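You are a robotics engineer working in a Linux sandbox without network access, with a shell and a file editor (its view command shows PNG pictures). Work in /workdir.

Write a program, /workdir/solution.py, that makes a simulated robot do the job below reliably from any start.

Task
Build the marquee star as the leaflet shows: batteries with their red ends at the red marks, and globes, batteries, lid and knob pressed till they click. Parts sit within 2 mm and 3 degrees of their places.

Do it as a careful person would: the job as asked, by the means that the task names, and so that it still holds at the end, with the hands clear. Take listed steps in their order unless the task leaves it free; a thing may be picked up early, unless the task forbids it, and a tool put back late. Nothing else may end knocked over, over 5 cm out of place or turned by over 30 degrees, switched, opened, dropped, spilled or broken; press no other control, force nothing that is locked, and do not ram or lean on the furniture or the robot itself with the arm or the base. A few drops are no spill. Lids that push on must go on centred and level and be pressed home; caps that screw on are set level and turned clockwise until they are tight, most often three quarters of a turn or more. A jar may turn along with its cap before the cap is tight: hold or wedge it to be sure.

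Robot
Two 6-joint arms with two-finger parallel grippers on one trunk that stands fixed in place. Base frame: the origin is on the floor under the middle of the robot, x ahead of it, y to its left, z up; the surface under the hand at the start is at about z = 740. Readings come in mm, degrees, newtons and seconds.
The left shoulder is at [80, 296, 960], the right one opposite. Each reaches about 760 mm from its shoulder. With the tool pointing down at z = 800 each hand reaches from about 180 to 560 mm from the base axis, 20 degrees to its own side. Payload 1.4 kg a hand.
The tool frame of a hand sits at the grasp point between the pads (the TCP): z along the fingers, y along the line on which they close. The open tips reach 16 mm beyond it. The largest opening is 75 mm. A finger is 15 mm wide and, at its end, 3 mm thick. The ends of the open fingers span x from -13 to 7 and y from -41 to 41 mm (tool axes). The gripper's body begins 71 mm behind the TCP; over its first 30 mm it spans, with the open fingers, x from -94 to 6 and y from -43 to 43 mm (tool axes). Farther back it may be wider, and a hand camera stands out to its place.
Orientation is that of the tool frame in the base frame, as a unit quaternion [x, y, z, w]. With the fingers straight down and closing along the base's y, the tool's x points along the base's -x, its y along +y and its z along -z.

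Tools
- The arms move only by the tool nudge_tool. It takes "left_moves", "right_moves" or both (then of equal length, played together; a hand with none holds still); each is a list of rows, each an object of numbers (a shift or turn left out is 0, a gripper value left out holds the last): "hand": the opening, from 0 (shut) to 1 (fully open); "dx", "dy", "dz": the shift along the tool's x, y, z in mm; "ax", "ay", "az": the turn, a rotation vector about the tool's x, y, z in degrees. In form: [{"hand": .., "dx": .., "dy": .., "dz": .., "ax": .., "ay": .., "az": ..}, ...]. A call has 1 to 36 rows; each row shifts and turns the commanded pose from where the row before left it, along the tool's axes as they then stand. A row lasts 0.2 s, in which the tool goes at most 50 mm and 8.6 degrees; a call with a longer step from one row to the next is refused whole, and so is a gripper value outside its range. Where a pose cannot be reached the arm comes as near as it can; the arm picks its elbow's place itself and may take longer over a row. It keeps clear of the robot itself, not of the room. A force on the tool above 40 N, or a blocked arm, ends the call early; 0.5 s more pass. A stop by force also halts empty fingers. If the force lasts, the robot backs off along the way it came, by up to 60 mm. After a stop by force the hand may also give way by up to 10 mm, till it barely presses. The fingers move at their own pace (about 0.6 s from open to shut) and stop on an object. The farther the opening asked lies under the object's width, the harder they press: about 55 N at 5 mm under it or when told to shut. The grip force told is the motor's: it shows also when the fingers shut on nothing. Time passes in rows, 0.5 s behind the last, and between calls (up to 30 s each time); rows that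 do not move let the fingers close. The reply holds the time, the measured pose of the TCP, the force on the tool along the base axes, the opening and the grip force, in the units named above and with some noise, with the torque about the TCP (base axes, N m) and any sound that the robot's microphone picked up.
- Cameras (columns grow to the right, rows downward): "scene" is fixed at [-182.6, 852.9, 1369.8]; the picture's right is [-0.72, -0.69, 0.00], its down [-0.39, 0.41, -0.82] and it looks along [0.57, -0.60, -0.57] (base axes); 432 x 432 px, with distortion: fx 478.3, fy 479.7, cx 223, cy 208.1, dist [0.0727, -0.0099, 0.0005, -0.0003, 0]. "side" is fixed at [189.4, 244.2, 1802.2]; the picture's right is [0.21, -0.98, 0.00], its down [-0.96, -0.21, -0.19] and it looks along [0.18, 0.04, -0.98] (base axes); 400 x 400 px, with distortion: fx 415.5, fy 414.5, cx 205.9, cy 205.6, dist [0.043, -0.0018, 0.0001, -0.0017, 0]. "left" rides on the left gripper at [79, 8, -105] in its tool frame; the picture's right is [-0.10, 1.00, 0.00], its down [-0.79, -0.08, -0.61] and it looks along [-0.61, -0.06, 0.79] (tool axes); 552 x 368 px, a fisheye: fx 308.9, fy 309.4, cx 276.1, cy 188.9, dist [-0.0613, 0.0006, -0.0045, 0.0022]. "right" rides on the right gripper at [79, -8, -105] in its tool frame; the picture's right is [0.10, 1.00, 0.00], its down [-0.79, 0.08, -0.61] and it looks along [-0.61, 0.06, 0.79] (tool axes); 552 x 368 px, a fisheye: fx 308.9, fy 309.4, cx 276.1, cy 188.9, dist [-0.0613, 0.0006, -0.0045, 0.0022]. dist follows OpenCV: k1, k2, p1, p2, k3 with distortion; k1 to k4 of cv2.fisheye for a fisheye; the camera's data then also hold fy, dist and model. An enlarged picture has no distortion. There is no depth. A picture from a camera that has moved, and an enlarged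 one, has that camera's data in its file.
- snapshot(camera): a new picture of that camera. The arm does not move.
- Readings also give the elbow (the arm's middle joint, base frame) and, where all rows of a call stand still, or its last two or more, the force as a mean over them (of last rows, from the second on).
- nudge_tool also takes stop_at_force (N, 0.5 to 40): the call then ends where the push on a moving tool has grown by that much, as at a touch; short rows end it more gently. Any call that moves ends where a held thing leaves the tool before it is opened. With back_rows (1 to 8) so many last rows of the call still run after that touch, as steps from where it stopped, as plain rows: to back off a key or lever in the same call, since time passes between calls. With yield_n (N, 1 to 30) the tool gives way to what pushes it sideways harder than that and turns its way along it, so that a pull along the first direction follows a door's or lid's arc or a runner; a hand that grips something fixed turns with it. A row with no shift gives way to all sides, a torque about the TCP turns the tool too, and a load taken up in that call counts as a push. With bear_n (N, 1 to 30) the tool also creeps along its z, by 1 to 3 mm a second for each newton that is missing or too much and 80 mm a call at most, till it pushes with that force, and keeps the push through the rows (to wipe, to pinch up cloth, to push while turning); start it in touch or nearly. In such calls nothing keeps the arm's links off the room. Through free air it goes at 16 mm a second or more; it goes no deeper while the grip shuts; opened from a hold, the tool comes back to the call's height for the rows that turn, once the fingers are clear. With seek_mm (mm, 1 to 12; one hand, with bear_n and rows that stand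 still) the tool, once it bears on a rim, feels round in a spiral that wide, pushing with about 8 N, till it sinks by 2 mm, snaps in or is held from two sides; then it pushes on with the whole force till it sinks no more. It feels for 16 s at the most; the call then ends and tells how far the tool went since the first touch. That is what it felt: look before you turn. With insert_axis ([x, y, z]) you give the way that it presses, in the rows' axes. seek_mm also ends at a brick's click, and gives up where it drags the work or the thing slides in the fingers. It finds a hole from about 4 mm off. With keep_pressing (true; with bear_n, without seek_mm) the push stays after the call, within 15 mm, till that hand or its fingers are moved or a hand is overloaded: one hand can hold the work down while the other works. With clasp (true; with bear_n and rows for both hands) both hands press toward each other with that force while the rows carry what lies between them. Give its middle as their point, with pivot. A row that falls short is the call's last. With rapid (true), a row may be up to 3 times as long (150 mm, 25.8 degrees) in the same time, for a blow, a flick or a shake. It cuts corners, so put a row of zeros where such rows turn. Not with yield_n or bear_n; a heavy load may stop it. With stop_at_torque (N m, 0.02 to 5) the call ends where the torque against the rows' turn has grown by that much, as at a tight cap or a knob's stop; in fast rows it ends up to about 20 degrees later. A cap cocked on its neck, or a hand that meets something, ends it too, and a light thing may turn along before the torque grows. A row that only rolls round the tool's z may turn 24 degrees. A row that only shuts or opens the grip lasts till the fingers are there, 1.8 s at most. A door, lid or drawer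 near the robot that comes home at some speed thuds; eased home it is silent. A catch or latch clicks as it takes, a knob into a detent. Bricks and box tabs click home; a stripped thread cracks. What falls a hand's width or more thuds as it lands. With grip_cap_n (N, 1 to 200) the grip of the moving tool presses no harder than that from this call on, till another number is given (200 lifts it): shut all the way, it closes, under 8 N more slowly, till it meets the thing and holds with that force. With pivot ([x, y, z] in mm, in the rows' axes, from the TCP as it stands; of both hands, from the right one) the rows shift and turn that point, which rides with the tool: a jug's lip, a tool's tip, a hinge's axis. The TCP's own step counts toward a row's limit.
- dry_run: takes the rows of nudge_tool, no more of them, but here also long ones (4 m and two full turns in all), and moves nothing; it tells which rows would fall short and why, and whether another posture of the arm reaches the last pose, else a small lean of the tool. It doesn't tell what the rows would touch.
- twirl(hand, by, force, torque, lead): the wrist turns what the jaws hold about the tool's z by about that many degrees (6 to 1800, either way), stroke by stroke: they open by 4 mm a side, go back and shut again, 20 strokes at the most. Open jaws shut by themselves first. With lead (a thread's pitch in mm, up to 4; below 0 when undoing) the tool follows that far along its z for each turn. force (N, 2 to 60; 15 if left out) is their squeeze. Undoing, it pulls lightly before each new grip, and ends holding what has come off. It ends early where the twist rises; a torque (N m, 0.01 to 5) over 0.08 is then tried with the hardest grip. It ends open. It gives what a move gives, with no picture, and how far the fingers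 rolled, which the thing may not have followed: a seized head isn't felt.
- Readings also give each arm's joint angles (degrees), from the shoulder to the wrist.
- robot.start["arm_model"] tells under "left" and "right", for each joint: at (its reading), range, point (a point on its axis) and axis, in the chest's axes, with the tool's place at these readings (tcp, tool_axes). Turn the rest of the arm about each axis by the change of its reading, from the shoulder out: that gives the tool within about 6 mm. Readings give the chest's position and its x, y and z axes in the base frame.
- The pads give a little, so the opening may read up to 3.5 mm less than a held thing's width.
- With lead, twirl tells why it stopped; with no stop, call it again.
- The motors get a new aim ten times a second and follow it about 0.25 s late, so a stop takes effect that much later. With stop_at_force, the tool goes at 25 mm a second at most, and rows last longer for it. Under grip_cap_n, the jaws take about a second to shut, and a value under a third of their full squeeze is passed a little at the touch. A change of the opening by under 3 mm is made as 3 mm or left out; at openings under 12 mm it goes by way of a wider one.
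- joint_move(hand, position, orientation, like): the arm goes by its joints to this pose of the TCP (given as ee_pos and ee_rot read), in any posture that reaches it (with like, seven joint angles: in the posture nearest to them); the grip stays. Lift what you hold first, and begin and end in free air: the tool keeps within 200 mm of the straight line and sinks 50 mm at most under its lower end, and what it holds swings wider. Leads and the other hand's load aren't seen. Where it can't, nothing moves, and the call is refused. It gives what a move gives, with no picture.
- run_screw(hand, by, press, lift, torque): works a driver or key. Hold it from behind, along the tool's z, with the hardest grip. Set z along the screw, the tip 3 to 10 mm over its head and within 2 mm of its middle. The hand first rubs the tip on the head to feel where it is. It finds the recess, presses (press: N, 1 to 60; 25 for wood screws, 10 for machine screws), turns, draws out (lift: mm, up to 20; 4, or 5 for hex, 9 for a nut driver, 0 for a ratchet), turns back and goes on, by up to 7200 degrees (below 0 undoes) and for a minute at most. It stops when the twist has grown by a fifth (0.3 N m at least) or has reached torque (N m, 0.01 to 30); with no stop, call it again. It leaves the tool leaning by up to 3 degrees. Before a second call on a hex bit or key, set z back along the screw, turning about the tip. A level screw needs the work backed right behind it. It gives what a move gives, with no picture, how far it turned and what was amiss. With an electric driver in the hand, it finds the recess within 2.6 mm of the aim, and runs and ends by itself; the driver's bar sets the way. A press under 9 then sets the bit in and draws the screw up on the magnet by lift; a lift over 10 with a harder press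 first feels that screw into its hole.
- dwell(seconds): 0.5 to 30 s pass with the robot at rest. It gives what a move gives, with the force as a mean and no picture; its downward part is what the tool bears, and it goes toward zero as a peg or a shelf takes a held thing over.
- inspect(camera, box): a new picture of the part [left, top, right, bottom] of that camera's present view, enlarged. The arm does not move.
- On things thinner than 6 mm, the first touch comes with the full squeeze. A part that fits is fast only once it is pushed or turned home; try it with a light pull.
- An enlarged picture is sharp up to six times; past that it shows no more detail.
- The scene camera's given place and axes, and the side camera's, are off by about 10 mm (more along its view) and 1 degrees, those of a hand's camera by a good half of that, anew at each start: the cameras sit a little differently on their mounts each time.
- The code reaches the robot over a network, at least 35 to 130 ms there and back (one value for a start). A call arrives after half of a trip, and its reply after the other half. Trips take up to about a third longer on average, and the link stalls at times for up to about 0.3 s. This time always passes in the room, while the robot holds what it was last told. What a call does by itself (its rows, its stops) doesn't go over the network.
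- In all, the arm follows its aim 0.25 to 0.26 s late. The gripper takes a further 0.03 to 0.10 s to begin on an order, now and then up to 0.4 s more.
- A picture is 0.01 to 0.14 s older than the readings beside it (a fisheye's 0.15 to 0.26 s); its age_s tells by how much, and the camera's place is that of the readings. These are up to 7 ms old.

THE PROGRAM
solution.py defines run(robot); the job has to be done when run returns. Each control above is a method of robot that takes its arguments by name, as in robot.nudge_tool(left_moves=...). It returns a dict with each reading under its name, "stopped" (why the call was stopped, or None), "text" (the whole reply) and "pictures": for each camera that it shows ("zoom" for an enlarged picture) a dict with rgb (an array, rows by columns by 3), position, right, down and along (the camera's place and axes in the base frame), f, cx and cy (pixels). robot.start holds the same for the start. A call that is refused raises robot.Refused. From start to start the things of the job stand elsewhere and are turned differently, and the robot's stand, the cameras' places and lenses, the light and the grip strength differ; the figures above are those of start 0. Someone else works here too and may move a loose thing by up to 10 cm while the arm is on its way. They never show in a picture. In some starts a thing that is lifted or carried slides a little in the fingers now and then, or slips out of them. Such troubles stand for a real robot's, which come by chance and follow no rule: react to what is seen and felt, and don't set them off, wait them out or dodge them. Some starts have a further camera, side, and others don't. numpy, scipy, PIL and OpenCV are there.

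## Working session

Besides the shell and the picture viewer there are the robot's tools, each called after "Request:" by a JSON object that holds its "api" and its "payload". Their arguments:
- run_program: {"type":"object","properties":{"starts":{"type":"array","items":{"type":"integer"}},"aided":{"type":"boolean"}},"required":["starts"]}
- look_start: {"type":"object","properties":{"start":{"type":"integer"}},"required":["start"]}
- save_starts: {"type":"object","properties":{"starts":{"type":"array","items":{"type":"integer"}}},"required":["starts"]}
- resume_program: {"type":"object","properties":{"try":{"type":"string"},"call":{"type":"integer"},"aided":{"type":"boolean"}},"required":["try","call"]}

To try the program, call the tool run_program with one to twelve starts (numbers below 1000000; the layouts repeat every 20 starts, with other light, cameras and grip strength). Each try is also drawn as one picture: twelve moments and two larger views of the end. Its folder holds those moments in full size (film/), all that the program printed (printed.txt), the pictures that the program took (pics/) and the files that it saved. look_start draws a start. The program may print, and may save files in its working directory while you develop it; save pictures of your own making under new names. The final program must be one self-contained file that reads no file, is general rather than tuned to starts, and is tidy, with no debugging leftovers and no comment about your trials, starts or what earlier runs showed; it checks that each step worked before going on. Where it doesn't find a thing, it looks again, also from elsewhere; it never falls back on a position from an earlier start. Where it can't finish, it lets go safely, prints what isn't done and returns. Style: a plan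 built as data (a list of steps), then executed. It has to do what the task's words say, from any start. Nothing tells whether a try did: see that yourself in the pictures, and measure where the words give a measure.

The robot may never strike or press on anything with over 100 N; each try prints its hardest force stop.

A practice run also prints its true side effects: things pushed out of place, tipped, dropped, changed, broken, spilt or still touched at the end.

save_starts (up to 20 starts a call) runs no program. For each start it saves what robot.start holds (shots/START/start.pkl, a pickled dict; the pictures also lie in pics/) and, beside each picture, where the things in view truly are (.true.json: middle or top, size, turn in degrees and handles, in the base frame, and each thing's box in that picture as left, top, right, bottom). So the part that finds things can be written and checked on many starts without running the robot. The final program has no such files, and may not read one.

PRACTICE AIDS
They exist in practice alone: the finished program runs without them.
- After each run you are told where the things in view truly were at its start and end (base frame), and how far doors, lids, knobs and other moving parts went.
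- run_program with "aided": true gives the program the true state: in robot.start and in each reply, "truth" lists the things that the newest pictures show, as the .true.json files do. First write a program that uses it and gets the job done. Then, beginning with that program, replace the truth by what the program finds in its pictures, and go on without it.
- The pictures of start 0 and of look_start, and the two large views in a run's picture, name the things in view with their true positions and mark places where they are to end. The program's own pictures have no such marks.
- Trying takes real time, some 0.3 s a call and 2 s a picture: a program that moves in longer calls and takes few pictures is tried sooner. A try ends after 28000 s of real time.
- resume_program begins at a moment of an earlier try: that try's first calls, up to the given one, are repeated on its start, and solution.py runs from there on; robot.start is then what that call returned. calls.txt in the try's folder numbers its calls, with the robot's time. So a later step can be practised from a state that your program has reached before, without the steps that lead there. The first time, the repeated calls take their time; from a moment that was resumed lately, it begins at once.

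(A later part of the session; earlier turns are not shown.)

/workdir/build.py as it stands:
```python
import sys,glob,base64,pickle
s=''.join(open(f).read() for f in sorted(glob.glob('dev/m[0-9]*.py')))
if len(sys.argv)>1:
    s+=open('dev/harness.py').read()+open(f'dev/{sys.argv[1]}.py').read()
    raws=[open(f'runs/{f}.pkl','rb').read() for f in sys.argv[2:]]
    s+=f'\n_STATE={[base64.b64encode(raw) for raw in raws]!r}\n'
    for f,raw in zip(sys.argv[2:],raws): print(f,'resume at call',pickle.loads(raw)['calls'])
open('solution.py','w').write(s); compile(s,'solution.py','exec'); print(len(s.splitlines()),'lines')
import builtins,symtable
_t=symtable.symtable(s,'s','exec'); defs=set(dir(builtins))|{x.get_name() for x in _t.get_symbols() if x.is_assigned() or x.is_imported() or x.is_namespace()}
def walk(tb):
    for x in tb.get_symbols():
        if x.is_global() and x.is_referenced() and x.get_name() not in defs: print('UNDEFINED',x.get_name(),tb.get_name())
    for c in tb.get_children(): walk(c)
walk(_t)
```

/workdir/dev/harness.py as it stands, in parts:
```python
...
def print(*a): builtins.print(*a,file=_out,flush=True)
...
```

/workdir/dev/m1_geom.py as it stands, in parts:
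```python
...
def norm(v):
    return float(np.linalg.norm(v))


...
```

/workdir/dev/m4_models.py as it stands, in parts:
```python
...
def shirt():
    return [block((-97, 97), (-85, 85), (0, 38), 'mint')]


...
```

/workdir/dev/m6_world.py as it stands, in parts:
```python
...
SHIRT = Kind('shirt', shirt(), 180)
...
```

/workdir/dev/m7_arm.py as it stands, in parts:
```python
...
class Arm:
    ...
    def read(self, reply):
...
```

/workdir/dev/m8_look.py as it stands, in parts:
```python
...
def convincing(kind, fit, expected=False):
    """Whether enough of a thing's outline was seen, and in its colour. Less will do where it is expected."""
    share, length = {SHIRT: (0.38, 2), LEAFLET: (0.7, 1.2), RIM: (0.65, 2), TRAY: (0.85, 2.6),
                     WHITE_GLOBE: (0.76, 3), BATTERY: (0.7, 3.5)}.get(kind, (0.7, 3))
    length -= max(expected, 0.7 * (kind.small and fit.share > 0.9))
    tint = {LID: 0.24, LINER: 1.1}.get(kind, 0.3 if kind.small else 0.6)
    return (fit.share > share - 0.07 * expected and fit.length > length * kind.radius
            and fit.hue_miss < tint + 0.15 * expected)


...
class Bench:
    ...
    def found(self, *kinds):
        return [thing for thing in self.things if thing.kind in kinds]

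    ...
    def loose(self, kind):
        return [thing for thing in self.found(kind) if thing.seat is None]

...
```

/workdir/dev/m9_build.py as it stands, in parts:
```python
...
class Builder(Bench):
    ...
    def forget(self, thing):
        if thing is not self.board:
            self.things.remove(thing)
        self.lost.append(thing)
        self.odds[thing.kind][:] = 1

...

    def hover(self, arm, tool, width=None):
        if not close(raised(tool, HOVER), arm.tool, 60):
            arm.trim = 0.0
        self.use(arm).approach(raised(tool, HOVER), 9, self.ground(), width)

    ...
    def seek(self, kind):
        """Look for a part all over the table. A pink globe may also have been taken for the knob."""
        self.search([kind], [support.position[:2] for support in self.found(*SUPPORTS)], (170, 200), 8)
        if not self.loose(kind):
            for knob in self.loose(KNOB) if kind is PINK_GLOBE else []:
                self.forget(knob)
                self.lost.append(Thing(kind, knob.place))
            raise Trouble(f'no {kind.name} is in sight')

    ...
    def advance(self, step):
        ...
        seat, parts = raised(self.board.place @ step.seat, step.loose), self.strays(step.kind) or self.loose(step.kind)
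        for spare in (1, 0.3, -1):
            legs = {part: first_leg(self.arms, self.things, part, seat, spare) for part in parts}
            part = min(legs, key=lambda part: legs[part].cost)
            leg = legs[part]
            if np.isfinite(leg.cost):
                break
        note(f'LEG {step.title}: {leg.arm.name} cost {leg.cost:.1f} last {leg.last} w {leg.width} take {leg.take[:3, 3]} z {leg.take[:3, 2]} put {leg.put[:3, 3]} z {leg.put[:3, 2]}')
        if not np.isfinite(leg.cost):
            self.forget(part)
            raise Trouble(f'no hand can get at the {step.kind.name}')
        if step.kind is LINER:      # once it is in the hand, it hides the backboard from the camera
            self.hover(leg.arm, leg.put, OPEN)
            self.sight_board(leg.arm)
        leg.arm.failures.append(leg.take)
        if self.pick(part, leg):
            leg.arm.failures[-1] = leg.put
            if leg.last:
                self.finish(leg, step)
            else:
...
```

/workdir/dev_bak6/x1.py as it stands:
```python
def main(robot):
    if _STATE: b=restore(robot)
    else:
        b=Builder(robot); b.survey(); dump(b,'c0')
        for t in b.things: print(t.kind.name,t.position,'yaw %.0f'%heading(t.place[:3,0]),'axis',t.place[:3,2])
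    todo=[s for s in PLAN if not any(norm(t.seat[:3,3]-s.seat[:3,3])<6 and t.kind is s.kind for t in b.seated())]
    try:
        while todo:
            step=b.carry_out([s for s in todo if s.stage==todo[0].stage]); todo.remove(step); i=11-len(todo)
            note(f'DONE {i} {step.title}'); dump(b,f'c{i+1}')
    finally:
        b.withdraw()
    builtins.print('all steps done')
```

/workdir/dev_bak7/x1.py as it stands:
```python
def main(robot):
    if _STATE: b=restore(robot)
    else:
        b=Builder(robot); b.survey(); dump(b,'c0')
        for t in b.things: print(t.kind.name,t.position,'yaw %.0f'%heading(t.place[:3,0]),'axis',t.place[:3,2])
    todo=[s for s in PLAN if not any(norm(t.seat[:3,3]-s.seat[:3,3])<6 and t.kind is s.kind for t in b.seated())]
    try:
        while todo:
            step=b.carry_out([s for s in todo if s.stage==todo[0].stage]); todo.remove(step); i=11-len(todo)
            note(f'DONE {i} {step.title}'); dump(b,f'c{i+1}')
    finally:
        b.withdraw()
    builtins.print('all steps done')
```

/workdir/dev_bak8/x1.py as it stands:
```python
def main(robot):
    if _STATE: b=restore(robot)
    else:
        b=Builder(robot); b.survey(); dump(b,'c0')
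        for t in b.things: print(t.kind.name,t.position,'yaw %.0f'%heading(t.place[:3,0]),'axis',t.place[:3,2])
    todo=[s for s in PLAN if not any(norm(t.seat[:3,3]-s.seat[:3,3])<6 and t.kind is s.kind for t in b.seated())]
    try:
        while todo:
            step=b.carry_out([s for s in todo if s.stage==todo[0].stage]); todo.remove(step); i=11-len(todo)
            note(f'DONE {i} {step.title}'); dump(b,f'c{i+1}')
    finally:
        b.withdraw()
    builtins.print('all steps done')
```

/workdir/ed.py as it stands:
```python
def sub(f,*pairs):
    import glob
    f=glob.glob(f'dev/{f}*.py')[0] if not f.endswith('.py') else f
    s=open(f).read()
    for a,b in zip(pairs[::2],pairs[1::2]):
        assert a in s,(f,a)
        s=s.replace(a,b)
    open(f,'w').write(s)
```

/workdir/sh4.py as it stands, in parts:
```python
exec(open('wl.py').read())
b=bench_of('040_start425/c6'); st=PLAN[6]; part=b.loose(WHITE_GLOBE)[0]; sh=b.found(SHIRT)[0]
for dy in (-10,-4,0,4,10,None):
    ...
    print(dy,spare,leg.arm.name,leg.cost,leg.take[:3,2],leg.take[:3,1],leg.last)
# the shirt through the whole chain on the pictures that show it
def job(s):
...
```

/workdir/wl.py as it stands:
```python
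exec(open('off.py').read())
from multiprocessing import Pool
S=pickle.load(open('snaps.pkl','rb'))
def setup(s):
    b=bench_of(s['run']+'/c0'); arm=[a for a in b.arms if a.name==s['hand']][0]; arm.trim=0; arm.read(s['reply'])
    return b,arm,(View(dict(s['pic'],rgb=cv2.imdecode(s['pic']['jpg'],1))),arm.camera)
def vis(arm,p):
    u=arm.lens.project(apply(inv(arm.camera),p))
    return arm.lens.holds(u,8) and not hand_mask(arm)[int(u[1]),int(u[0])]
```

```bash
cd /workdir && cat > wg2.py <<'E'
import pickle,numpy as np
np.set_printoptions(precision=0,suppress=True)
R=pickle.load(open('wg.pkl','rb'))
M=[r for r in R if 'missed' in r]; C=[r for r in R if 'missed' not in r]
T=[r for r in C if r['true']]; F=[r for r in C if not r['true']]
print(len(M),len(T),len(F))
for r in T: print('T',r['run'],r['call'],'rank',r['rank'],'share %.2f len %.0f hue %.2f'%(r['share'],r['length'],r['hue']),r['inner'],r['at'],'p90 %.0f dist %.0f'%(r['p90'],r['dist']))
for r in M: print('M',r['run'],r['call'],r['missed'],round(r['dist']))
v=np.array([r['inner'].mean() for r in F]); print(np.percentile(v,[5,10,25,50,75,90]))
v=np.array([r['inner'].mean()/r['p90'] for r in F]); print(100*np.percentile(v,[5,10,25,50,75,90]))
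v=np.array([r['inner'].mean()/r['p90'] for r in T]); print(100*np.percentile(v,[0,5,10,25,50,75,90]))
v=np.array([r['share'] for r in F]); print(100*np.percentile(v,[5,10,25,50,75,90]))
E
python3 wg2.py
```

```text
49 260 1932
T 032_start21 38 rank 1 share 0.70 len 104 hue 0.12 [254. 254. 254.] [470.  -4. 752.] p90 244 dist 398
T 032_start21 56 rank 1 share 0.83 len 124 hue 0.11 [254. 254. 253.] [468.  -6. 750.] p90 240 dist 325
T 032_start21 79 rank 1 share 0.80 len 113 hue 0.12 [255. 254. 254.] [470.  -5. 754.] p90 224 dist 428
T 032_start21 84 rank 1 share 0.94 len 90 hue 0.07 [250. 249. 237.] [470.  -7. 757.] p90 236 dist 212
T 032_start21 148 rank 4 share 0.83 len 67 hue 0.06 [232. 228. 232.] [446. -35. 757.] p90 231 dist 214
T 032_start21 148 rank 6 share 0.78 len 67 hue 0.08 [238. 237. 240.] [459. -38. 747.] p90 231 dist 231
T 032_start21 159 rank 1 share 0.92 len 78 hue 0.09 [255. 255. 255.] [446. -35. 753.] p90 247 dist 230
T 032_start21 327 rank 1 share 0.94 len 84 hue 0.05 [171. 163. 148.] [422. 145. 764.] p90 218 dist 176
T 032_start21 327 rank 4 share 0.80 len 48 hue 0.10 [223. 207. 195.] [304. 116. 752.] p90 218 dist 240
T 032_start29 269 rank 2 share 0.73 len 42 hue 0.09 [111. 104.  86.] [458. 155. 759.] p90 157 dist 218
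T 032_start29 411 rank 1 share 0.93 len 146 hue 0.02 [202. 189. 169.] [455. 160. 763.] p90 138 dist 252
T 032_start29 411 rank 3 share 0.70 len 68 hue 0.05 [120. 111.  91.] [362. 214. 757.] p90 138 dist 225
T 032_start29 411 rank 5 share 0.61 len 56 hue 0.05 [122. 113.  94.] [368. 222. 751.] p90 138 dist 236
T 032_start33 38 rank 1 share 0.75 len 159 hue 0.06 [208. 195. 164.] [ 550. -162.  753.] p90 168 dist 594
T 032_start33 38 rank 2 share 0.71 len 109 hue 0.05 [167. 152. 122.] [ 539. -152.  754.] p90 168 dist 582
T 032_start33 41 rank 1 share 0.65 len 158 hue 0.04 [198. 186. 158.] [ 550. -166.  750.] p90 162 dist 582
T 032_start33 64 rank 1 share 0.81 len 59 hue 0.08 [181. 169. 141.] [ 543. -161.  751.] p90 162 dist 285
T 032_start33 86 rank 1 share 0.95 len 71 hue 0.05 [192. 185. 160.] [ 546. -160.  749.] p90 151 dist 277
T 032_start33 89 rank 2 share 0.90 len 64 hue 0.10 [129. 121. 103.] [ 544. -159.  751.] p90 149 dist 249
T 032_start37 84 rank 1 share 0.92 len 141 hue 0.01 [230. 218. 200.] [ 533. -122.  751.] p90 163 dist 280
T 032_start37 87 rank 1 share 0.96 len 74 hue 0.02 [188. 178. 157.] [ 532. -125.  755.] p90 167 dist 224
T 032_start37 361 rank 1 share 0.71 len 77 hue 0.10 [110.  95.  75.] [290. 248. 754.] p90 149 dist 211
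T 032_start37 361 rank 2 share 0.71 len 55 hue 0.05 [134. 115.  94.] [284. 176. 753.] p90 149 dist 244
T 032_start37 370 rank 1 share 0.81 len 60 hue 0.09 [101.  89.  69.] [312. 245. 751.] p90 131 dist 215
T 032_start37 370 rank 2 share 0.74 len 61 hue 0.05 [112.  97.  78.] [309. 175. 754.] p90 131 dist 244
T 032_start37 370 rank 3 share 0.62 len 78 hue 0.06 [109. 102.  87.] [422. 206. 759.] p90 131 dist 187
T 032_start41 38 rank 1 share 0.68 len 128 hue 0.05 [240. 220. 189.] [472.  -4. 750.] p90 199 dist 346
T 032_start41 38 rank 2 share 0.61 len 124 hue 0.06 [239. 219. 187.] [469.   2. 759.] p90 199 dist 335
T 032_start41 46 rank 1 share 0.78 len 122 hue 0.09 [253. 228. 194.] [471.  -4. 748.] p90 179 dist 344
T 032_start41 46 rank 2 share 0.64 len 122 hue 0.10 [253. 230. 195.] [463. -10. 759.] p90 179 dist 329
T 032_start41 84 rank 1 share 0.97 len 89 hue 0.13 [206. 177. 147.] [471.  -8. 752.] p90 177 dist 230
T 032_start41 218 rank 1 share 0.91 len 95 hue 0.22 [163. 133.  97.] [ 374. -110.  756.] p90 195 dist 157
T 032_start41 218 rank 3 share 0.54 len 56 hue 0.15 [207. 171. 127.] [388. -95. 750.] p90 195 dist 177
T 032_start45 87 rank 1 share 0.92 len 81 hue 0.07 [189. 173. 152.] [ 503. -386.  756.] p90 177 dist 253
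T 032_start45 90 rank 1 share 0.88 len 84 hue 0.06 [190. 172. 153.] [ 505. -389.  752.] p90 177 dist 259
T 032_start53 97 rank 1 share 0.85 len 119 hue 0.04 [242. 226. 197.] [ 548. -167.  750.] p90 199 dist 333
T 032_start53 122 rank 1 share 0.88 len 69 hue 0.05 [188. 167. 146.] [ 544. -159.  750.] p90 150 dist 330
T 032_start53 122 rank 2 share 0.71 len 101 hue 0.06 [178. 157. 136.] [ 535. -159.  758.] p90 150 dist 318
T 032_start57 39 rank 1 share 0.59 len 158 hue 0.07 [240. 217. 183.] [ 529. -121.  749.] p90 207 dist 536
T 032_start57 42 rank 1 share 0.76 len 134 hue 0.03 [253. 240. 210.] [ 528. -123.  750.] p90 162 dist 593
T 032_start57 94 rank 1 share 0.94 len 77 hue 0.19 [223. 193. 149.] [467.  68. 758.] p90 147 dist 346
T 032_start57 94 rank 2 share 0.77 len 60 hue 0.15 [220. 190. 153.] [463.  76. 752.] p90 147 dist 354
T 032_start57 98 rank 1 share 0.84 len 116 hue 0.10 [235. 210. 179.] [ 529. -119.  757.] p90 146 dist 277
T 032_start57 98 rank 4 share 0.76 len 56 hue 0.14 [183. 161. 132.] [467.  71. 753.] p90 146 dist 250
T 032_start57 281 rank 1 share 0.91 len 54 hue 0.12 [160. 141. 115.] [464.  67. 757.] p90 179 dist 175
T 032_start57 283 rank 1 share 0.90 len 67 hue 0.10 [222. 200. 165.] [466.  69. 754.] p90 151 dist 242
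T 032_start57 283 rank 2 share 0.65 len 132 hue 0.10 [218. 191. 155.] [ 536. -114.  753.] p90 151 dist 377
T 032_start57 283 rank 3 share 0.59 len 166 hue 0.16 [150. 128.  95.] [ 531. -100.  755.] p90 151 dist 364
T 032_start57 283 rank 4 share 0.60 len 103 hue 0.09 [242. 218. 184.] [ 529. -124.  753.] p90 151 dist 381
T 032_start76 196 rank 1 share 0.90 len 144 hue 0.02 [186. 168. 149.] [381. 183. 761.] p90 164 dist 366
T 032_start76 196 rank 2 share 0.83 len 124 hue 0.02 [200. 180. 162.] [387. 208. 750.] p90 164 dist 394
T 032_start76 198 rank 1 share 1.00 len 119 hue 0.01 [184. 167. 152.] [388. 184. 758.] p90 162 dist 333
T 032_start76 198 rank 4 share 0.85 len 94 hue 0.01 [193. 177. 161.] [394. 194. 751.] p90 162 dist 346
T 032_start76 341 rank 1 share 1.00 len 89 hue 0.04 [145. 132. 121.] [384. 165. 764.] p90 137 dist 222
T 032_start76 341 rank 2 share 0.71 len 64 hue 0.09 [93. 82. 71.] [296. 106. 757.] p90 137 dist 208
T 032_start76 341 rank 3 share 0.70 len 61 hue 0.09 [101.  89.  68.] [292. 115. 754.] p90 137 dist 205
T 032_start76 356 rank 1 share 0.71 len 55 hue 0.03 [148. 131. 112.] [266. 119. 752.] p90 133 dist 245
T 032_start76 365 rank 1 share 0.88 len 83 hue 0.03 [138. 127. 113.] [415. 162. 766.] p90 142 dist 184
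T 032_start76 365 rank 3 share 0.63 len 104 hue 0.05 [158. 141. 123.] [303. 193. 757.] p90 142 dist 210
T 032_start76 365 rank 6 share 0.55 len 91 hue 0.09 [179. 161. 143.] [306. 124. 760.] p90 142 dist 238
T 033_start57 93 rank 1 share 0.92 len 113 hue 0.18 [216. 181. 144.] [ 530. -125.  756.] p90 151 dist 235
T 033_start57 97 rank 1 share 0.93 len 82 hue 0.17 [205. 174. 141.] [ 531. -124.  756.] p90 153 dist 222
T 033_start57 166 rank 1 share 0.87 len 78 hue 0.13 [151. 132. 107.] [ 391. -114.  759.] p90 150 dist 258
T 033_start57 166 rank 3 share 0.55 len 53 hue 0.22 [221. 193. 156.] [487.  78. 751.] p90 150 dist 364
T 033_start57 373 rank 1 share 1.00 len 90 hue 0.13 [214. 189. 155.] [406. 214. 766.] p90 151 dist 206
T 033_start57 373 rank 2 share 0.77 len 72 hue 0.21 [131. 112.  84.] [311. 169. 761.] p90 151 dist 183
T 033_start57 373 rank 3 share 0.73 len 76 hue 0.20 [126. 107.  82.] [318. 154. 758.] p90 151 dist 196
T 033_start57 388 rank 2 share 0.60 len 63 hue 0.10 [187. 162. 130.] [277. 169. 754.] p90 141 dist 242
T 033_start57 397 rank 1 share 0.69 len 81 hue 0.19 [163. 143. 115.] [425. 212. 766.] p90 138 dist 168
T 033_start57 397 rank 5 share 0.55 len 67 hue 0.14 [165. 144. 117.] [423. 203. 755.] p90 138 dist 181
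T 033_start57 397 rank 7 share 0.52 len 89 hue 0.16 [176. 155. 123.] [307. 174. 759.] p90 138 dist 234
T 033_start77 42 rank 4 share 0.53 len 136 hue 0.10 [200. 181. 146.] [ 532. -122.  749.] p90 161 dist 599
T 033_start77 86 rank 1 share 0.97 len 103 hue 0.11 [201. 179. 146.] [ 531. -125.  756.] p90 176 dist 249
T 033_start77 90 rank 1 share 0.83 len 121 hue 0.11 [221. 203. 168.] [ 532. -123.  750.] p90 146 dist 400
T 033_start77 97 rank 1 share 0.96 len 81 hue 0.13 [188. 170. 138.] [ 530. -122.  751.] p90 134 dist 226
T 033_start77 371 rank 1 share 0.91 len 83 hue 0.13 [159. 147. 118.] [424. 211. 766.] p90 152 dist 173
T 033_start77 371 rank 5 share 0.52 len 95 hue 0.16 [180. 159. 125.] [308. 174. 760.] p90 152 dist 234
T 033_start97 88 rank 1 share 0.91 len 102 hue 0.07 [145. 135. 116.] [ 530. -124.  756.] p90 161 dist 247
T 033_start97 107 rank 1 share 0.81 len 137 hue 0.02 [241. 227. 204.] [ 535. -121.  750.] p90 167 dist 399
T 033_start97 111 rank 1 share 0.97 len 81 hue 0.08 [165. 151. 127.] [ 528. -121.  755.] p90 155 dist 218
T 033_start97 493 rank 1 share 1.00 len 117 hue 0.03 [210. 194. 165.] [440. 212. 759.] p90 153 dist 287
T 033_start97 493 rank 3 share 0.72 len 93 hue 0.06 [192. 179. 153.] [344. 254. 754.] p90 153 dist 215
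T 033_start97 493 rank 4 share 0.65 len 128 hue 0.02 [225. 211. 184.] [455. 206. 753.] p90 153 dist 303
T 035_start203 51 rank 1 share 0.79 len 69 hue 0.05 [219. 194. 174.] [ 568. -359.  754.] p90 216 dist 282
T 035_start203 54 rank 2 share 0.68 len 71 hue 0.05 [212. 188. 170.] [ 570. -360.  752.] p90 212 dist 287
T 035_start203 99 rank 2 share 0.79 len 78 hue 0.04 [215. 192. 177.] [ 567. -361.  746.] p90 195 dist 255
T 035_start203 103 rank 3 share 0.62 len 78 hue 0.05 [244. 215. 199.] [ 568. -361.  747.] p90 216 dist 255
T 035_start205 38 rank 1 share 0.75 len 83 hue 0.04 [235. 227. 209.] [492. -69. 752.] p90 200 dist 386
T 035_start205 90 rank 1 share 0.97 len 102 hue 0.03 [254. 253. 228.] [ 508. -392.  748.] p90 207 dist 268
T 035_start211 41 rank 1 share 0.65 len 151 hue 0.05 [238. 224. 196.] [ 587. -305.  760.] p90 200 dist 332
T 035_start211 41 rank 2 share 0.61 len 151 hue 0.04 [238. 224. 196.] [ 593. -309.  753.] p90 200 dist 342
T 035_start211 72 rank 1 share 0.85 len 114 hue 0.05 [244. 233. 201.] [ 594. -311.  755.] p90 185 dist 266
T 035_start211 92 rank 1 share 0.91 len 74 hue 0.07 [244. 226. 197.] [ 595. -313.  747.] p90 187 dist 264
T 037_start212 41 rank 1 share 0.77 len 70 hue 0.02 [253. 236. 202.] [574. -73. 751.] p90 239 dist 408
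T 037_start212 41 rank 3 share 0.61 len 94 hue 0.04 [252. 239. 205.] [569. -66. 756.] p90 239 dist 398
T 037_start212 44 rank 1 share 0.89 len 128 hue 0.07 [234. 205. 174.] [570. -62. 756.] p90 205 dist 508
T 037_start212 44 rank 2 share 1.00 len 97 hue 0.06 [231. 202. 171.] [574. -69. 751.] p90 205 dist 518
T 037_start212 74 rank 1 share 0.85 len 88 hue 0.07 [216. 197. 165.] [570. -67. 754.] p90 207 dist 258
T 037_start212 269 rank 4 share 0.55 len 79 hue 0.06 [255. 254. 238.] [573. 280. 753.] p90 204 dist 271
T 037_start212 282 rank 1 share 0.81 len 102 hue 0.04 [254. 254. 253.] [567. -65. 754.] p90 230 dist 249
T 037_start212 430 rank 2 share 0.91 len 95 hue 0.02 [254. 244. 229.] [562. 248. 758.] p90 203 dist 305
T 037_start212 430 rank 6 share 0.78 len 78 hue 0.05 [254. 249. 235.] [461. 273. 750.] p90 203 dist 253
T 037_start212 430 rank 7 share 0.76 len 73 hue 0.06 [254. 246. 232.] [571. 234. 750.] p90 203 dist 323
T 037_start212 458 rank 2 share 1.00 len 107 hue 0.07 [254. 255. 249.] [567. 262. 757.] p90 205 dist 299
T 037_start212 461 rank 1 share 1.00 len 134 hue 0.04 [245. 225. 193.] [558. 281. 757.] p90 196 dist 408
T 037_start212 461 rank 6 share 0.80 len 116 hue 0.11 [250. 234. 203.] [562. 292. 750.] p90 196 dist 422
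T 037_start213 39 rank 1 share 0.62 len 126 hue 0.12 [225. 215. 222.] [ 545. -160.  752.] p90 200 dist 584
T 037_start213 79 rank 1 share 0.95 len 156 hue 0.06 [254. 254. 242.] [ 549. -162.  749.] p90 202 dist 308
T 037_start213 85 rank 1 share 0.80 len 90 hue 0.06 [231. 229. 217.] [ 547. -163.  752.] p90 196 dist 232
T 037_start214 76 rank 1 share 0.94 len 169 hue 0.10 [254. 254. 253.] [ 616. -187.  754.] p90 232 dist 268
T 037_start214 92 rank 1 share 0.75 len 75 hue 0.05 [254. 254. 244.] [ 619. -192.  748.] p90 234 dist 367
T 037_start214 92 rank 2 share 0.69 len 73 hue 0.05 [253. 253. 241.] [ 612. -188.  757.] p90 234 dist 355
T 037_start214 273 rank 1 share 0.84 len 78 hue 0.07 [163. 150. 125.] [372. -20. 755.] p90 183 dist 238
T 037_start215 63 rank 2 share 0.63 len 113 hue 0.10 [201. 174. 147.] [ 622. -160.  759.] p90 147 dist 316
T 037_start215 63 rank 4 share 0.54 len 113 hue 0.10 [195. 170. 141.] [ 629. -161.  752.] p90 147 dist 326
T 037_start215 326 rank 1 share 0.81 len 71 hue 0.13 [163. 138. 104.] [426. 211. 752.] p90 139 dist 334
T 037_start215 326 rank 2 share 0.74 len 88 hue 0.11 [184. 159. 128.] [426. 224. 750.] p90 139 dist 347
T 037_start215 326 rank 3 share 0.70 len 97 hue 0.11 [198. 171. 137.] [427. 241. 746.] p90 139 dist 365
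T 037_start215 326 rank 5 share 0.75 len 67 hue 0.13 [162. 136. 103.] [427. 197. 757.] p90 139 dist 319
T 037_start215 332 rank 1 share 0.82 len 72 hue 0.16 [128. 111.  90.] [467. -34. 760.] p90 149 dist 251
T 037_start216 263 rank 1 share 0.96 len 81 hue 0.02 [192. 173. 155.] [386. 170. 764.] p90 145 dist 223
T 037_start216 263 rank 2 share 0.86 len 75 hue 0.06 [167. 151. 133.] [303. 230. 762.] p90 145 dist 197
T 037_start216 263 rank 4 share 0.80 len 77 hue 0.07 [151. 134. 115.] [297. 223. 756.] p90 145 dist 197
T 037_start217 43 rank 1 share 0.58 len 176 hue 0.04 [200. 198. 174.] [ 538. -122.  750.] p90 203 dist 540
T 037_start217 102 rank 1 share 0.92 len 136 hue 0.03 [254. 244. 215.] [ 536. -117.  752.] p90 180 dist 428
T 037_start217 106 rank 1 share 0.96 len 76 hue 0.10 [199. 177. 153.] [ 532. -124.  753.] p90 182 dist 216
T 037_start217 189 rank 1 share 0.93 len 79 hue 0.03 [113. 111. 100.] [353. -44. 761.] p90 170 dist 204
T 037_start217 215 rank 1 share 0.89 len 105 hue 0.07 [204. 202. 181.] [358. -82. 748.] p90 194 dist 428
T 037_start217 215 rank 2 share 0.75 len 135 hue 0.05 [200. 197. 176.] [355. -69. 753.] p90 194 dist 415
T 037_start217 407 rank 2 share 0.60 len 65 hue 0.14 [164. 160. 142.] [277. 169. 753.] p90 164 dist 252
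T 037_start217 407 rank 3 share 0.56 len 89 hue 0.06 [111. 104.  84.] [291. 249. 755.] p90 164 dist 210
T 037_start217 416 rank 2 share 0.66 len 76 hue 0.05 [113. 113. 100.] [424. 207. 758.] p90 178 dist 195
T 037_start218 85 rank 1 share 0.79 len 94 hue 0.10 [217. 189. 160.] [ 496. -209.  759.] p90 169 dist 219
T 037_start218 100 rank 1 share 0.96 len 75 hue 0.12 [210. 179. 148.] [ 493. -208.  758.] p90 186 dist 244
T 037_start218 100 rank 3 share 0.55 len 66 hue 0.10 [219. 188. 157.] [ 494. -220.  752.] p90 186 dist 255
T 037_start218 266 rank 2 share 0.58 len 36 hue 0.19 [187. 153. 117.] [457. 207. 759.] p90 199 dist 231
T 037_start218 277 rank 3 share 0.53 len 55 hue 0.07 [194. 158. 118.] [509.   1. 751.] p90 187 dist 277
T 037_start218 357 rank 1 share 0.90 len 62 hue 0.13 [202. 168. 134.] [ 493. -305.  746.] p90 177 dist 478
T 037_start218 365 rank 1 share 1.00 len 53 hue 0.06 [228. 200. 165.] [449. 240. 750.] p90 182 dist 403
T 037_start218 365 rank 2 share 1.00 len 52 hue 0.12 [212. 182. 152.] [483.   9. 755.] p90 182 dist 235
T 037_start218 365 rank 3 share 0.91 len 54 hue 0.07 [222. 191. 155.] [446. 220. 760.] p90 182 dist 381
T 037_start218 467 rank 1 share 1.00 len 79 hue 0.14 [252. 218. 182.] [450. 205. 764.] p90 178 dist 231
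T 037_start218 467 rank 2 share 0.81 len 73 hue 0.13 [253. 219. 180.] [361. 259. 760.] p90 178 dist 213
T 037_start218 467 rank 4 share 0.62 len 78 hue 0.14 [246. 207. 169.] [356. 250. 758.] p90 178 dist 209
T 037_start218 559 rank 1 share 0.93 len 115 hue 0.12 [228. 193. 151.] [460. 190. 759.] p90 167 dist 282
T 037_start218 559 rank 2 share 0.91 len 120 hue 0.13 [222. 182. 146.] [453. 194. 764.] p90 167 dist 272
T 037_start218 559 rank 3 share 0.74 len 95 hue 0.08 [241. 205. 165.] [477. 180. 750.] p90 167 dist 304
T 037_start221 38 rank 1 share 0.73 len 120 hue 0.08 [251. 231. 193.] [471.  -1. 753.] p90 202 dist 349
T 037_start221 41 rank 1 share 0.67 len 120 hue 0.09 [225. 211. 173.] [466.   2. 758.] p90 183 dist 336
T 037_start221 74 rank 1 share 1.00 len 182 hue 0.10 [252. 239. 200.] [470.  -7. 748.] p90 165 dist 304
T 037_start221 128 rank 1 share 0.73 len 156 hue 0.08 [218. 202. 160.] [471.  -8. 751.] p90 159 dist 316
T 037_start221 280 rank 1 share 1.00 len 75 hue 0.20 [137. 123.  89.] [414. 146. 761.] p90 168 dist 227
T 037_start221 280 rank 2 share 0.80 len 74 hue 0.23 [126. 110.  75.] [322.  81. 745.] p90 168 dist 233
T 037_start221 280 rank 3 share 0.78 len 71 hue 0.23 [101.  87.  54.] [314. 107. 761.] p90 168 dist 204
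T 037_start221 280 rank 4 share 0.59 len 76 hue 0.25 [128. 108.  76.] [320.  90. 755.] p90 168 dist 219
T 037_start221 301 rank 2 share 0.52 len 81 hue 0.16 [232. 210. 168.] [289. 114. 757.] p90 182 dist 250
T 037_start221 310 rank 2 share 0.57 len 61 hue 0.15 [170. 151. 116.] [292. 182. 751.] p90 179 dist 224
T 037_start221 310 rank 3 share 0.55 len 72 hue 0.15 [222. 201. 160.] [290. 113. 757.] p90 179 dist 250
T 037_start221 310 rank 4 share 0.53 len 90 hue 0.19 [161. 142. 105.] [298. 187. 759.] p90 179 dist 213
T 037_start221 319 rank 1 share 0.94 len 77 hue 0.27 [151. 137.  99.] [424. 149. 769.] p90 175 dist 184
T 037_start221 319 rank 3 share 0.57 len 74 hue 0.18 [220. 199. 158.] [308. 116. 759.] p90 175 dist 248
T 037_start221 319 rank 5 share 0.53 len 57 hue 0.13 [214. 194. 155.] [305. 110. 752.] p90 175 dist 258
T 037_start221 322 rank 1 share 1.00 len 76 hue 0.16 [156. 140. 106.] [424. 149. 765.] p90 179 dist 229
T 037_start221 322 rank 2 share 0.85 len 67 hue 0.14 [227. 205. 166.] [315. 123. 755.] p90 179 dist 262
T 037_start221 422 rank 1 share 0.74 len 133 hue 0.23 [117. 100.  69.] [336. 141. 759.] p90 137 dist 172
T 037_start221 422 rank 2 share 0.69 len 93 hue 0.16 [136. 121.  91.] [344. 213. 760.] p90 137 dist 215
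T 037_start221 441 rank 1 share 0.80 len 116 hue 0.13 [199. 180. 141.] [437. 159. 763.] p90 156 dist 283
T 037_start221 441 rank 2 share 0.72 len 123 hue 0.10 [221. 201. 161.] [467. 175. 748.] p90 156 dist 320
T 037_start221 441 rank 3 share 0.69 len 116 hue 0.12 [209. 190. 151.] [454. 172. 753.] p90 156 dist 307
T 037_start221 441 rank 9 share 0.62 len 68 hue 0.21 [128. 112.  80.] [339. 145. 756.] p90 156 dist 216
T 037_start223 80 rank 1 share 0.79 len 119 hue 0.04 [211. 197. 173.] [ 568. -357.  755.] p90 150 dist 241
T 037_start223 355 rank 1 share 0.96 len 81 hue 0.03 [204. 190. 165.] [557.  98. 764.] p90 141 dist 220
T 037_start223 365 rank 1 share 0.91 len 54 hue 0.01 [182. 167. 145.] [451. 106. 751.] p90 147 dist 376
T 037_start223 380 rank 4 share 0.75 len 98 hue 0.02 [198. 185. 162.] [558.  79. 758.] p90 146 dist 372
T 037_start223 395 rank 1 share 1.00 len 93 hue 0.04 [179. 166. 141.] [456. 146. 756.] p90 145 dist 435
T 037_start223 395 rank 3 share 1.00 len 63 hue 0.03 [170. 157. 131.] [559. 112. 756.] p90 145 dist 436
T 037_start223 395 rank 9 share 0.52 len 140 hue 0.04 [200. 185. 162.] [ 568. -359.  751.] p90 145 dist 363
T 037_start225 76 rank 6 share 0.52 len 167 hue 0.04 [211. 186. 162.] [ 508. -410.  754.] p90 160 dist 592
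T 037_start225 76 rank 7 share 0.52 len 164 hue 0.04 [213. 186. 162.] [ 516. -396.  759.] p90 160 dist 579
T 037_start225 91 rank 1 share 0.81 len 120 hue 0.05 [222. 195. 171.] [ 515. -401.  754.] p90 152 dist 557
T 037_start225 91 rank 2 share 0.80 len 110 hue 0.06 [222. 195. 170.] [ 509. -394.  760.] p90 152 dist 546
T 037_start225 95 rank 1 share 0.67 len 77 hue 0.04 [193. 176. 155.] [ 511. -390.  742.] p90 141 dist 254
T 037_start225 95 rank 2 share 0.62 len 79 hue 0.06 [178. 162. 143.] [ 505. -398.  755.] p90 141 dist 238
T 037_start231 40 rank 1 share 0.66 len 157 hue 0.23 [251. 201. 160.] [ 587. -306.  760.] p90 173 dist 334
T 037_start231 40 rank 2 share 0.62 len 158 hue 0.22 [252. 205. 162.] [ 595. -311.  751.] p90 173 dist 347
T 037_start231 100 rank 1 share 0.82 len 78 hue 0.22 [210. 165. 127.] [ 595. -309.  751.] p90 150 dist 352
T 037_start231 118 rank 1 share 0.85 len 117 hue 0.23 [230. 178. 141.] [ 596. -311.  751.] p90 136 dist 272
T 037_start231 125 rank 1 share 0.85 len 138 hue 0.01 [165. 155. 136.] [ 589. -302.  754.] p90 155 dist 517
T 037_start231 125 rank 3 share 0.64 len 155 hue 0.01 [189. 177. 157.] [ 598. -308.  752.] p90 155 dist 527
T 037_start231 129 rank 1 share 0.83 len 78 hue 0.25 [201. 156. 121.] [ 590. -311.  753.] p90 159 dist 256
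T 037_start231 374 rank 1 share 0.83 len 76 hue 0.34 [162. 118.  77.] [382.  42. 760.] p90 136 dist 196
T 037_start231 374 rank 3 share 0.58 len 69 hue 0.31 [96. 67. 45.] [362.  68. 751.] p90 136 dist 224
T 037_start231 374 rank 4 share 0.52 len 68 hue 0.33 [164. 121.  83.] [376.  56. 750.] p90 136 dist 213
T 037_start231 384 rank 1 share 0.75 len 46 hue 0.35 [162. 117.  79.] [379.  35. 753.] p90 142 dist 179
T 037_start231 384 rank 3 share 0.67 len 52 hue 0.31 [116.  83.  55.] [371.  50. 748.] p90 142 dist 193
T 040_start423 97 rank 1 share 0.85 len 132 hue 0.04 [230. 217. 203.] [ 571. -369.  751.] p90 204 dist 488
T 040_start423 103 rank 4 share 0.73 len 92 hue 0.00 [251. 239. 218.] [ 568. -360.  750.] p90 203 dist 274
T 040_start423 383 rank 3 share 0.85 len 68 hue 0.07 [248. 249. 236.] [559.  78. 753.] p90 207 dist 395
T 040_start423 394 rank 1 share 0.61 len 106 hue 0.04 [216. 198. 175.] [ 566. -360.  756.] p90 210 dist 291
T 040_start425 371 rank 1 share 0.82 len 155 hue 0.02 [175. 164. 142.] [336. 145. 758.] p90 164 dist 330
T 040_start425 371 rank 2 share 0.92 len 117 hue 0.02 [182. 170. 148.] [338. 137. 752.] p90 164 dist 340
T 040_start425 371 rank 3 share 0.86 len 114 hue 0.03 [197. 182. 160.] [441. 113. 758.] p90 164 dist 382
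T 040_start425 371 rank 4 share 1.00 len 80 hue 0.02 [199. 183. 161.] [445. 105. 752.] p90 164 dist 393
T 040_start425 424 rank 1 share 0.95 len 138 hue 0.02 [170. 159. 135.] [330. 138. 756.] p90 179 dist 463
T 040_start425 424 rank 5 share 1.00 len 73 hue 0.02 [177. 164. 143.] [435.  98. 750.] p90 179 dist 495
T 040_start425 424 rank 7 share 0.92 len 78 hue 0.01 [171. 158. 137.] [434. 108. 756.] p90 179 dist 483
T 040_start425 449 rank 1 share 1.00 len 67 hue 0.03 [203. 195. 176.] [338. 172. 757.] p90 157 dist 394
T 040_start425 449 rank 2 share 0.92 len 62 hue 0.05 [197. 192. 173.] [442. 140. 757.] p90 157 dist 399
T 040_start425 449 rank 3 share 0.80 len 53 hue 0.07 [218. 214. 196.] [340. 183. 753.] p90 157 dist 405
T 040_start425 463 rank 4 share 0.90 len 62 hue 0.02 [194. 183. 162.] [342. 138. 751.] p90 147 dist 466
T 040_start425 469 rank 1 share 1.00 len 85 hue 0.04 [187. 180. 162.] [444. 135. 758.] p90 148 dist 430
T 040_start425 469 rank 8 share 0.58 len 70 hue 0.07 [204. 199. 182.] [455. 141. 753.] p90 148 dist 442
T 040_start443 69 rank 2 share 0.74 len 64 hue 0.02 [180. 166. 154.] [ 566. -358.  753.] p90 160 dist 261
T 040_start443 81 rank 2 share 0.67 len 74 hue 0.02 [191. 173. 156.] [ 570. -363.  750.] p90 187 dist 274
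T 040_start443 315 rank 1 share 0.72 len 79 hue 0.14 [133. 115.  89.] [435. 110. 758.] p90 193 dist 204
T 040_start443 365 rank 1 share 0.77 len 76 hue 0.04 [134. 128. 123.] [475.  21. 756.] p90 221 dist 223
T 040_start443 365 rank 3 share 0.69 len 70 hue 0.05 [149. 140. 126.] [465.  38. 761.] p90 221 dist 206
T 040_start444 181 rank 1 share 0.89 len 77 hue 0.16 [149. 135. 109.] [531. 242. 766.] p90 137 dist 209
T 040_start463 40 rank 6 share 0.63 len 134 hue 0.02 [230. 214. 196.] [ 570. -362.  755.] p90 174 dist 530
T 040_start463 377 rank 1 share 0.94 len 97 hue 0.03 [162. 153. 135.] [468. 143. 756.] p90 134 dist 404
T 040_start463 377 rank 3 share 1.00 len 78 hue 0.03 [162. 152. 137.] [473. 150. 750.] p90 134 dist 415
T 040_start463 398 rank 1 share 0.80 len 100 hue 0.02 [191. 181. 162.] [ 565. -358.  757.] p90 144 dist 308
T 040_start501 39 rank 1 share 0.68 len 125 hue 0.05 [228. 211. 179.] [469.   3. 760.] p90 170 dist 335
T 040_start501 47 rank 1 share 0.72 len 111 hue 0.06 [170. 157. 134.] [469.  -6. 750.] p90 140 dist 342
T 040_start501 80 rank 1 share 0.97 len 89 hue 0.08 [145. 132. 111.] [471.  -7. 752.] p90 133 dist 237
T 040_start501 268 rank 1 share 0.97 len 85 hue 0.14 [109.  99.  79.] [410. 148. 765.] p90 164 dist 209
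T 040_start501 268 rank 2 share 0.80 len 60 hue 0.11 [116. 104.  82.] [423. 140. 752.] p90 164 dist 228
T 040_start501 268 rank 3 share 0.68 len 63 hue 0.20 [117. 102.  76.] [313. 102. 759.] p90 164 dist 196
T 040_start513 39 rank 1 share 1.00 len 130 hue 0.04 [236. 219. 186.] [507. -58. 760.] p90 192 dist 489
T 040_start513 39 rank 2 share 0.80 len 158 hue 0.07 [224. 206. 170.] [ 550. -163.  752.] p90 192 dist 590
T 040_start513 39 rank 3 share 1.00 len 88 hue 0.03 [235. 217. 184.] [512. -71. 750.] p90 192 dist 506
T 040_start513 42 rank 1 share 1.00 len 105 hue 0.04 [226. 211. 179.] [512. -75. 749.] p90 176 dist 485
T 040_start513 42 rank 2 share 0.83 len 149 hue 0.05 [226. 211. 179.] [505. -60. 758.] p90 176 dist 465
T 040_start513 42 rank 4 share 0.64 len 108 hue 0.06 [242. 224. 185.] [ 542. -167.  753.] p90 176 dist 570
T 040_start513 62 rank 2 share 0.52 len 91 hue 0.10 [236. 214. 172.] [511. -55. 754.] p90 197 dist 277
T 040_start513 87 rank 1 share 0.92 len 101 hue 0.10 [231. 213. 180.] [ 543. -161.  756.] p90 177 dist 322
T 040_start513 97 rank 3 share 0.77 len 131 hue 0.10 [231. 216. 184.] [ 547. -165.  748.] p90 167 dist 330
T 040_start513 97 rank 5 share 0.77 len 103 hue 0.06 [238. 222. 186.] [510. -65. 756.] p90 167 dist 260
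T 040_start513 103 rank 1 share 0.66 len 126 hue 0.11 [247. 224. 182.] [ 542. -166.  760.] p90 181 dist 292
T 040_start513 114 rank 1 share 0.82 len 99 hue 0.13 [228. 206. 168.] [508. -63. 755.] p90 180 dist 227
T 040_start513 114 rank 2 share 0.79 len 58 hue 0.17 [173. 153. 118.] [ 543. -158.  757.] p90 180 dist 238
T 040_start513 299 rank 1 share 0.85 len 122 hue 0.05 [231. 214. 181.] [513. -70. 754.] p90 174 dist 338
T 040_start513 299 rank 2 share 0.67 len 139 hue 0.06 [229. 212. 179.] [ 552. -171.  750.] p90 174 dist 431
T 040_start513 383 rank 6 share 0.54 len 91 hue 0.07 [243. 229. 199.] [342. 200. 758.] p90 140 dist 522
T 040_start513 398 rank 1 share 1.00 len 143 hue 0.08 [234. 218. 177.] [442. 212. 759.] p90 131 dist 387
T 040_start513 398 rank 3 share 1.00 len 96 hue 0.11 [215. 195. 154.] [339. 245. 759.] p90 131 dist 379
T 040_start513 403 rank 6 share 0.78 len 74 hue 0.10 [243. 220. 177.] [509. -67. 759.] p90 177 dist 315
T 040_start513 403 rank 8 share 0.72 len 76 hue 0.08 [240. 218. 174.] [515. -57. 754.] p90 177 dist 325
T 040_start513 550 rank 1 share 0.79 len 115 hue 0.17 [154. 135.  98.] [348. 182. 757.] p90 152 dist 174
T 040_start513 550 rank 2 share 0.85 len 91 hue 0.19 [143. 124.  93.] [336. 238. 768.] p90 152 dist 196
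T 040_start513 550 rank 3 share 0.81 len 66 hue 0.15 [159. 140. 104.] [351. 264. 752.] p90 152 dist 230
T 040_start513 550 rank 4 share 0.76 len 72 hue 0.15 [153. 133.  98.] [346. 253. 758.] p90 152 dist 217
T 040_start513 569 rank 1 share 0.86 len 86 hue 0.09 [224. 203. 162.] [451. 217. 761.] p90 173 dist 306
T 040_start515 103 rank 1 share 0.80 len 109 hue 0.05 [254. 254. 238.] [ 633. -163.  749.] p90 219 dist 331
T 040_start515 106 rank 1 share 0.79 len 116 hue 0.03 [255. 254. 239.] [ 633. -163.  748.] p90 195 dist 264
T 040_start515 433 rank 3 share 0.86 len 90 hue 0.01 [183. 166. 145.] [440. 175. 764.] p90 162 dist 315
T 040_start515 433 rank 4 share 0.89 len 83 hue 0.00 [189. 174. 153.] [452. 191. 755.] p90 162 dist 336
T 040_start515 433 rank 6 share 0.78 len 87 hue 0.00 [212. 194. 175.] [467. 207. 747.] p90 162 dist 359
T 040_start515 433 rank 11 share 0.67 len 82 hue 0.02 [221. 207. 185.] [458. 123. 757.] p90 162 dist 294
T 040_start515 433 rank 14 share 0.67 len 61 hue 0.08 [224. 209. 190.] [467. 133. 750.] p90 162 dist 309
M 032_start37 39 [ 533. -120.  752.] 546
M 032_start37 42 [ 533. -120.  752.] 531
M 032_start41 131 [469.  -4. 752.] 299
M 032_start53 39 [ 547. -162.  752.] 573
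M 032_start53 125 [ 547. -162.  752.] 252
M 032_start57 39 [462.  69. 758.] 371
M 032_start57 54 [462.  69. 758.] 527
M 032_start57 266 [ 533. -120.  752.] 415
M 032_start57 281 [ 533. -120.  752.] 346
M 033_start57 39 [ 533. -120.  752.] 536
M 033_start57 42 [ 533. -120.  752.] 592
M 033_start77 39 [ 533. -120.  752.] 536
M 033_start97 39 [ 533. -120.  752.] 535
M 035_start203 42 [ 565. -358.  753.] 513
M 035_start203 47 [ 565. -358.  753.] 896
M 035_start203 88 [ 565. -358.  753.] 510
M 035_start205 93 [ 512. -393.  752.] 249
M 035_start211 87 [ 595. -309.  752.] 540
M 037_start213 42 [ 547. -162.  752.] 570
M 037_start213 63 [ 547. -162.  752.] 289
M 037_start214 268 [ 616. -185.  752.] 363
M 037_start215 41 [ 631. -160.  752.] 434
M 037_start215 44 [ 631. -160.  752.] 407
M 037_start215 126 [ 631. -160.  752.] 417
M 037_start217 40 [ 533. -120.  752.] 548
M 037_start217 90 [ 533. -120.  752.] 295
M 037_start218 146 [ 494. -211.  758.] 510
M 037_start223 40 [ 565. -358.  753.] 521
M 037_start223 84 [ 565. -358.  753.] 522
M 040_start423 40 [ 565. -358.  753.] 531
M 040_start423 80 [ 565. -358.  753.] 530
M 040_start423 86 [ 565. -358.  753.] 257
M 040_start423 365 [ 565. -358.  753.] 462
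M 040_start423 388 [ 565. -358.  753.] 662
M 040_start425 90 [ 512. -393.  752.] 585
M 040_start425 99 [ 512. -393.  752.] 234
M 040_start425 148 [ 512. -393.  752.] 612
M 040_start425 330 [ 512. -393.  752.] 480
M 040_start425 336 [ 512. -393.  752.] 230
M 040_start425 345 [ 512. -393.  752.] 251
M 040_start425 360 [ 512. -393.  752.] 237
M 040_start425 408 [ 512. -393.  752.] 1188
M 040_start425 413 [ 512. -393.  752.] 706
M 040_start425 424 [ 512. -393.  752.] 945
M 040_start443 39 [ 565. -358.  753.] 630
M 040_start463 37 [ 565. -358.  753.] 630
M 040_start463 79 [ 565. -358.  753.] 525
M 040_start513 62 [ 547. -162.  752.] 280
M 040_start515 149 [ 631. -160.  752.] 423
[  9.  16.  56. 110. 164. 193.]
[  6.   9.  36.  71. 101. 117.]
[ 48.  62.  74.  93. 109. 119. 127.]
[52. 53. 55. 60. 67. 74.]
```

```bash
cd /workdir && python3 - <<'E'
exec(open('ed.py').read())
sub('m9','''    def hover(self, arm, tool, width=None):''','''    def drop_shirt(self, near=None):
        """The shirt has no sharp outline, so it may seem to cover a part that only lies beside it."""
        shirts = [shirt for shirt in self.found(SHIRT) if near is None or norm(shirt.position - near) < 220]
        self.things = [thing for thing in self.things if thing not in shirts]
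        return bool(shirts)

    def hover(self, arm, tool, width=None):''',
'''        if not self.loose(kind):
            for knob''','''        if not self.loose(kind):
            self.drop_shirt()
            for knob''',
'''        if not np.isfinite(leg.cost):
            self.forget(part)
''','''        if not np.isfinite(leg.cost):
            if not self.drop_shirt(part.position):
                self.forget(part)
''')
sub('m8','SHIRT: (0.38, 2)','SHIRT: (0.5, 2)')
E
grep -n "def shirt" -A8 dev/m4_models.py; sed -i 's/^b=bench_of(.040_start425.*$/if 0:b=0/' /dev/null; python3 - <<'E'
s=open('/workdir/sh4.py').read()
i=s.index('# the shirt through')
open('/workdir/sh5.py','w').write("exec(open('wl.py').read())\n"+s[i:])
E
timeout 550 python3 sh5.py | cut -c1-110
```

```text
102:def shirt():
103-    return [block((-97, 97), (-85, 85), (0, 38), 'mint')]
104-
105-
106-# The hand in the tool's frame, as sections: z, the ends in x and the ends in y (a finger's from its pad).
107-OPEN = 75.0
108-FINGER = [(16.1, -7.1, 6.5, -0.15, 2.3), (-5, -25.5, 6.5, 0.3, 6.2), (-30, -53, 6.5, 0, 16), (-44, -94, 6.5, 0, 25),
109-          (-65, -94, 6.5, 0, 25)]
110-PALM = [(-52, -94, 8, -45, 45), (-100, -94, 8, -45, 45)]
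032_start16 54 0.78 751 0.1 [ 527. -455.] [8. 1.] -1
032_start29 52 0.86 507 0.08 [ 558. -488.] [-11.  18.] -90
032_start33 64 0.82 461 0.08 [ 572. -446.] [ 3. 10.] 0
032_start41 46 0.84 396 0.16 [ 509. -487.] [-10.  19.] -90
032_start53 105 0.68 402 0.05 [ 576. -447.] [7. 9.] 2
032_start57 70 0.61 419 0.23 [ 513. -360.] [-6. 45.] 80
032_start76 57 0.63 548 0.28 [ 505. -442.] [nan nan] 89
032_start76 91 0.79 660 0.12 [ 515. -450.] [-4.  6.] -87
032_start76 198 0.67 751 0.21 [ 525. -461.] [nan nan] -2
033_start116 64 0.81 517 0.28 [ 502. -440.] [nan nan] 89
033_start16 57 0.76 738 0.14 [ 526. -453.] [7. 3.] 0
033_start57 48 0.56 420 0.27 [ 513. -358.] [-6. 47.] 82
033_start96 59 0.7 573 0.33 [ 521. -446.] [nan nan] -3
033_start97 60 0.52 464 0.17 [ 531. -355.] [12. 51.] -5
033_start97 101 0.72 368 0.12 [ 511. -382.] [-8. 24.] 2
035_start210 49 0.8 488 0.15 [ 558. -440.] [-11.  16.] 90
035_start211 49 0.8 423 0.13 [ 614. -537.] [nan nan] 89
037_start213 46 0.84 556 0.13 [ 552. -439.] [nan nan] 89
037_start215 44 0.71 677 0.18 [ 623. -509.] [ 4. -3.] -5
037_start218 65 0.82 590 0.28 [ 551. -442.] [nan nan] -89
037_start219 52 0.75 528 0.12 [ 620. -558.] [ 1. -2.] -1
037_start225 56 0.73 289 0.13 [ 571. -497.] [2. 9.] -1
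037_start231 51 0.78 347 0.31 [ 621. -536.] [nan nan] 0
040_start423 377 0.73 452 0.07 [ 666. -564.] [-3. -8.] -88
040_start425 99 0.56 525 0.09 [ 566. -508.] [-3. -2.] 2
040_start425 336 0.53 576 0.06 [ 569. -505.] [0. 1.] -1
040_start425 366 0.82 442 0.06 [ 557. -491.] [-12.  15.] 90
040_start463 382 0.73 823 0.06 [ 710. -573.] [ 41. -17.] -90
040_start501 47 0.83 449 0.11 [ 512. -490.] [-7. 16.] -90
040_start513 62 0.85 387 0.2 [ 570. -444.] [ 1. 11.] 2
040_start513 103 0.74 612 0.2 [ 613. -474.] [ 44. -19.] -88
040_start513 393 0.61 477 0.09 [ 574. -448.] [5. 7.] 2
040_start513 403 0.79 506 0.11 [ 573. -455.] [ 4. -0.] 1sed: couldn't edit /dev/null: not a regular file
```

```bash
cd /workdir && cat dev/x1.py && python3 build.py x1
```

```text
def main(robot):
    if _STATE: b=restore(robot)
    else:
        b=Builder(robot); assert persist("looking round",b.survey); dump(b,'c0')
        for t in b.things: print(t.kind.name,t.position,'yaw %.0f'%heading(t.place[:3,0]),'axis',t.place[:3,2])
    todo=[s for s in PLAN if not any(norm(t.seat[:3,3]-s.seat[:3,3])<6 and t.kind is s.kind for t in b.seated())]
    try:
        while todo:
            step=b.carry_out([s for s in todo if s.stage==todo[0].stage]); todo.remove(step); i=11-len(todo)
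            note(f'DONE {i} {step.title}'); dump(b,f'c{i+1}')
    finally:
        persist("withdrawing",b.withdraw)
    builtins.print('all steps done')
2136 lines
```

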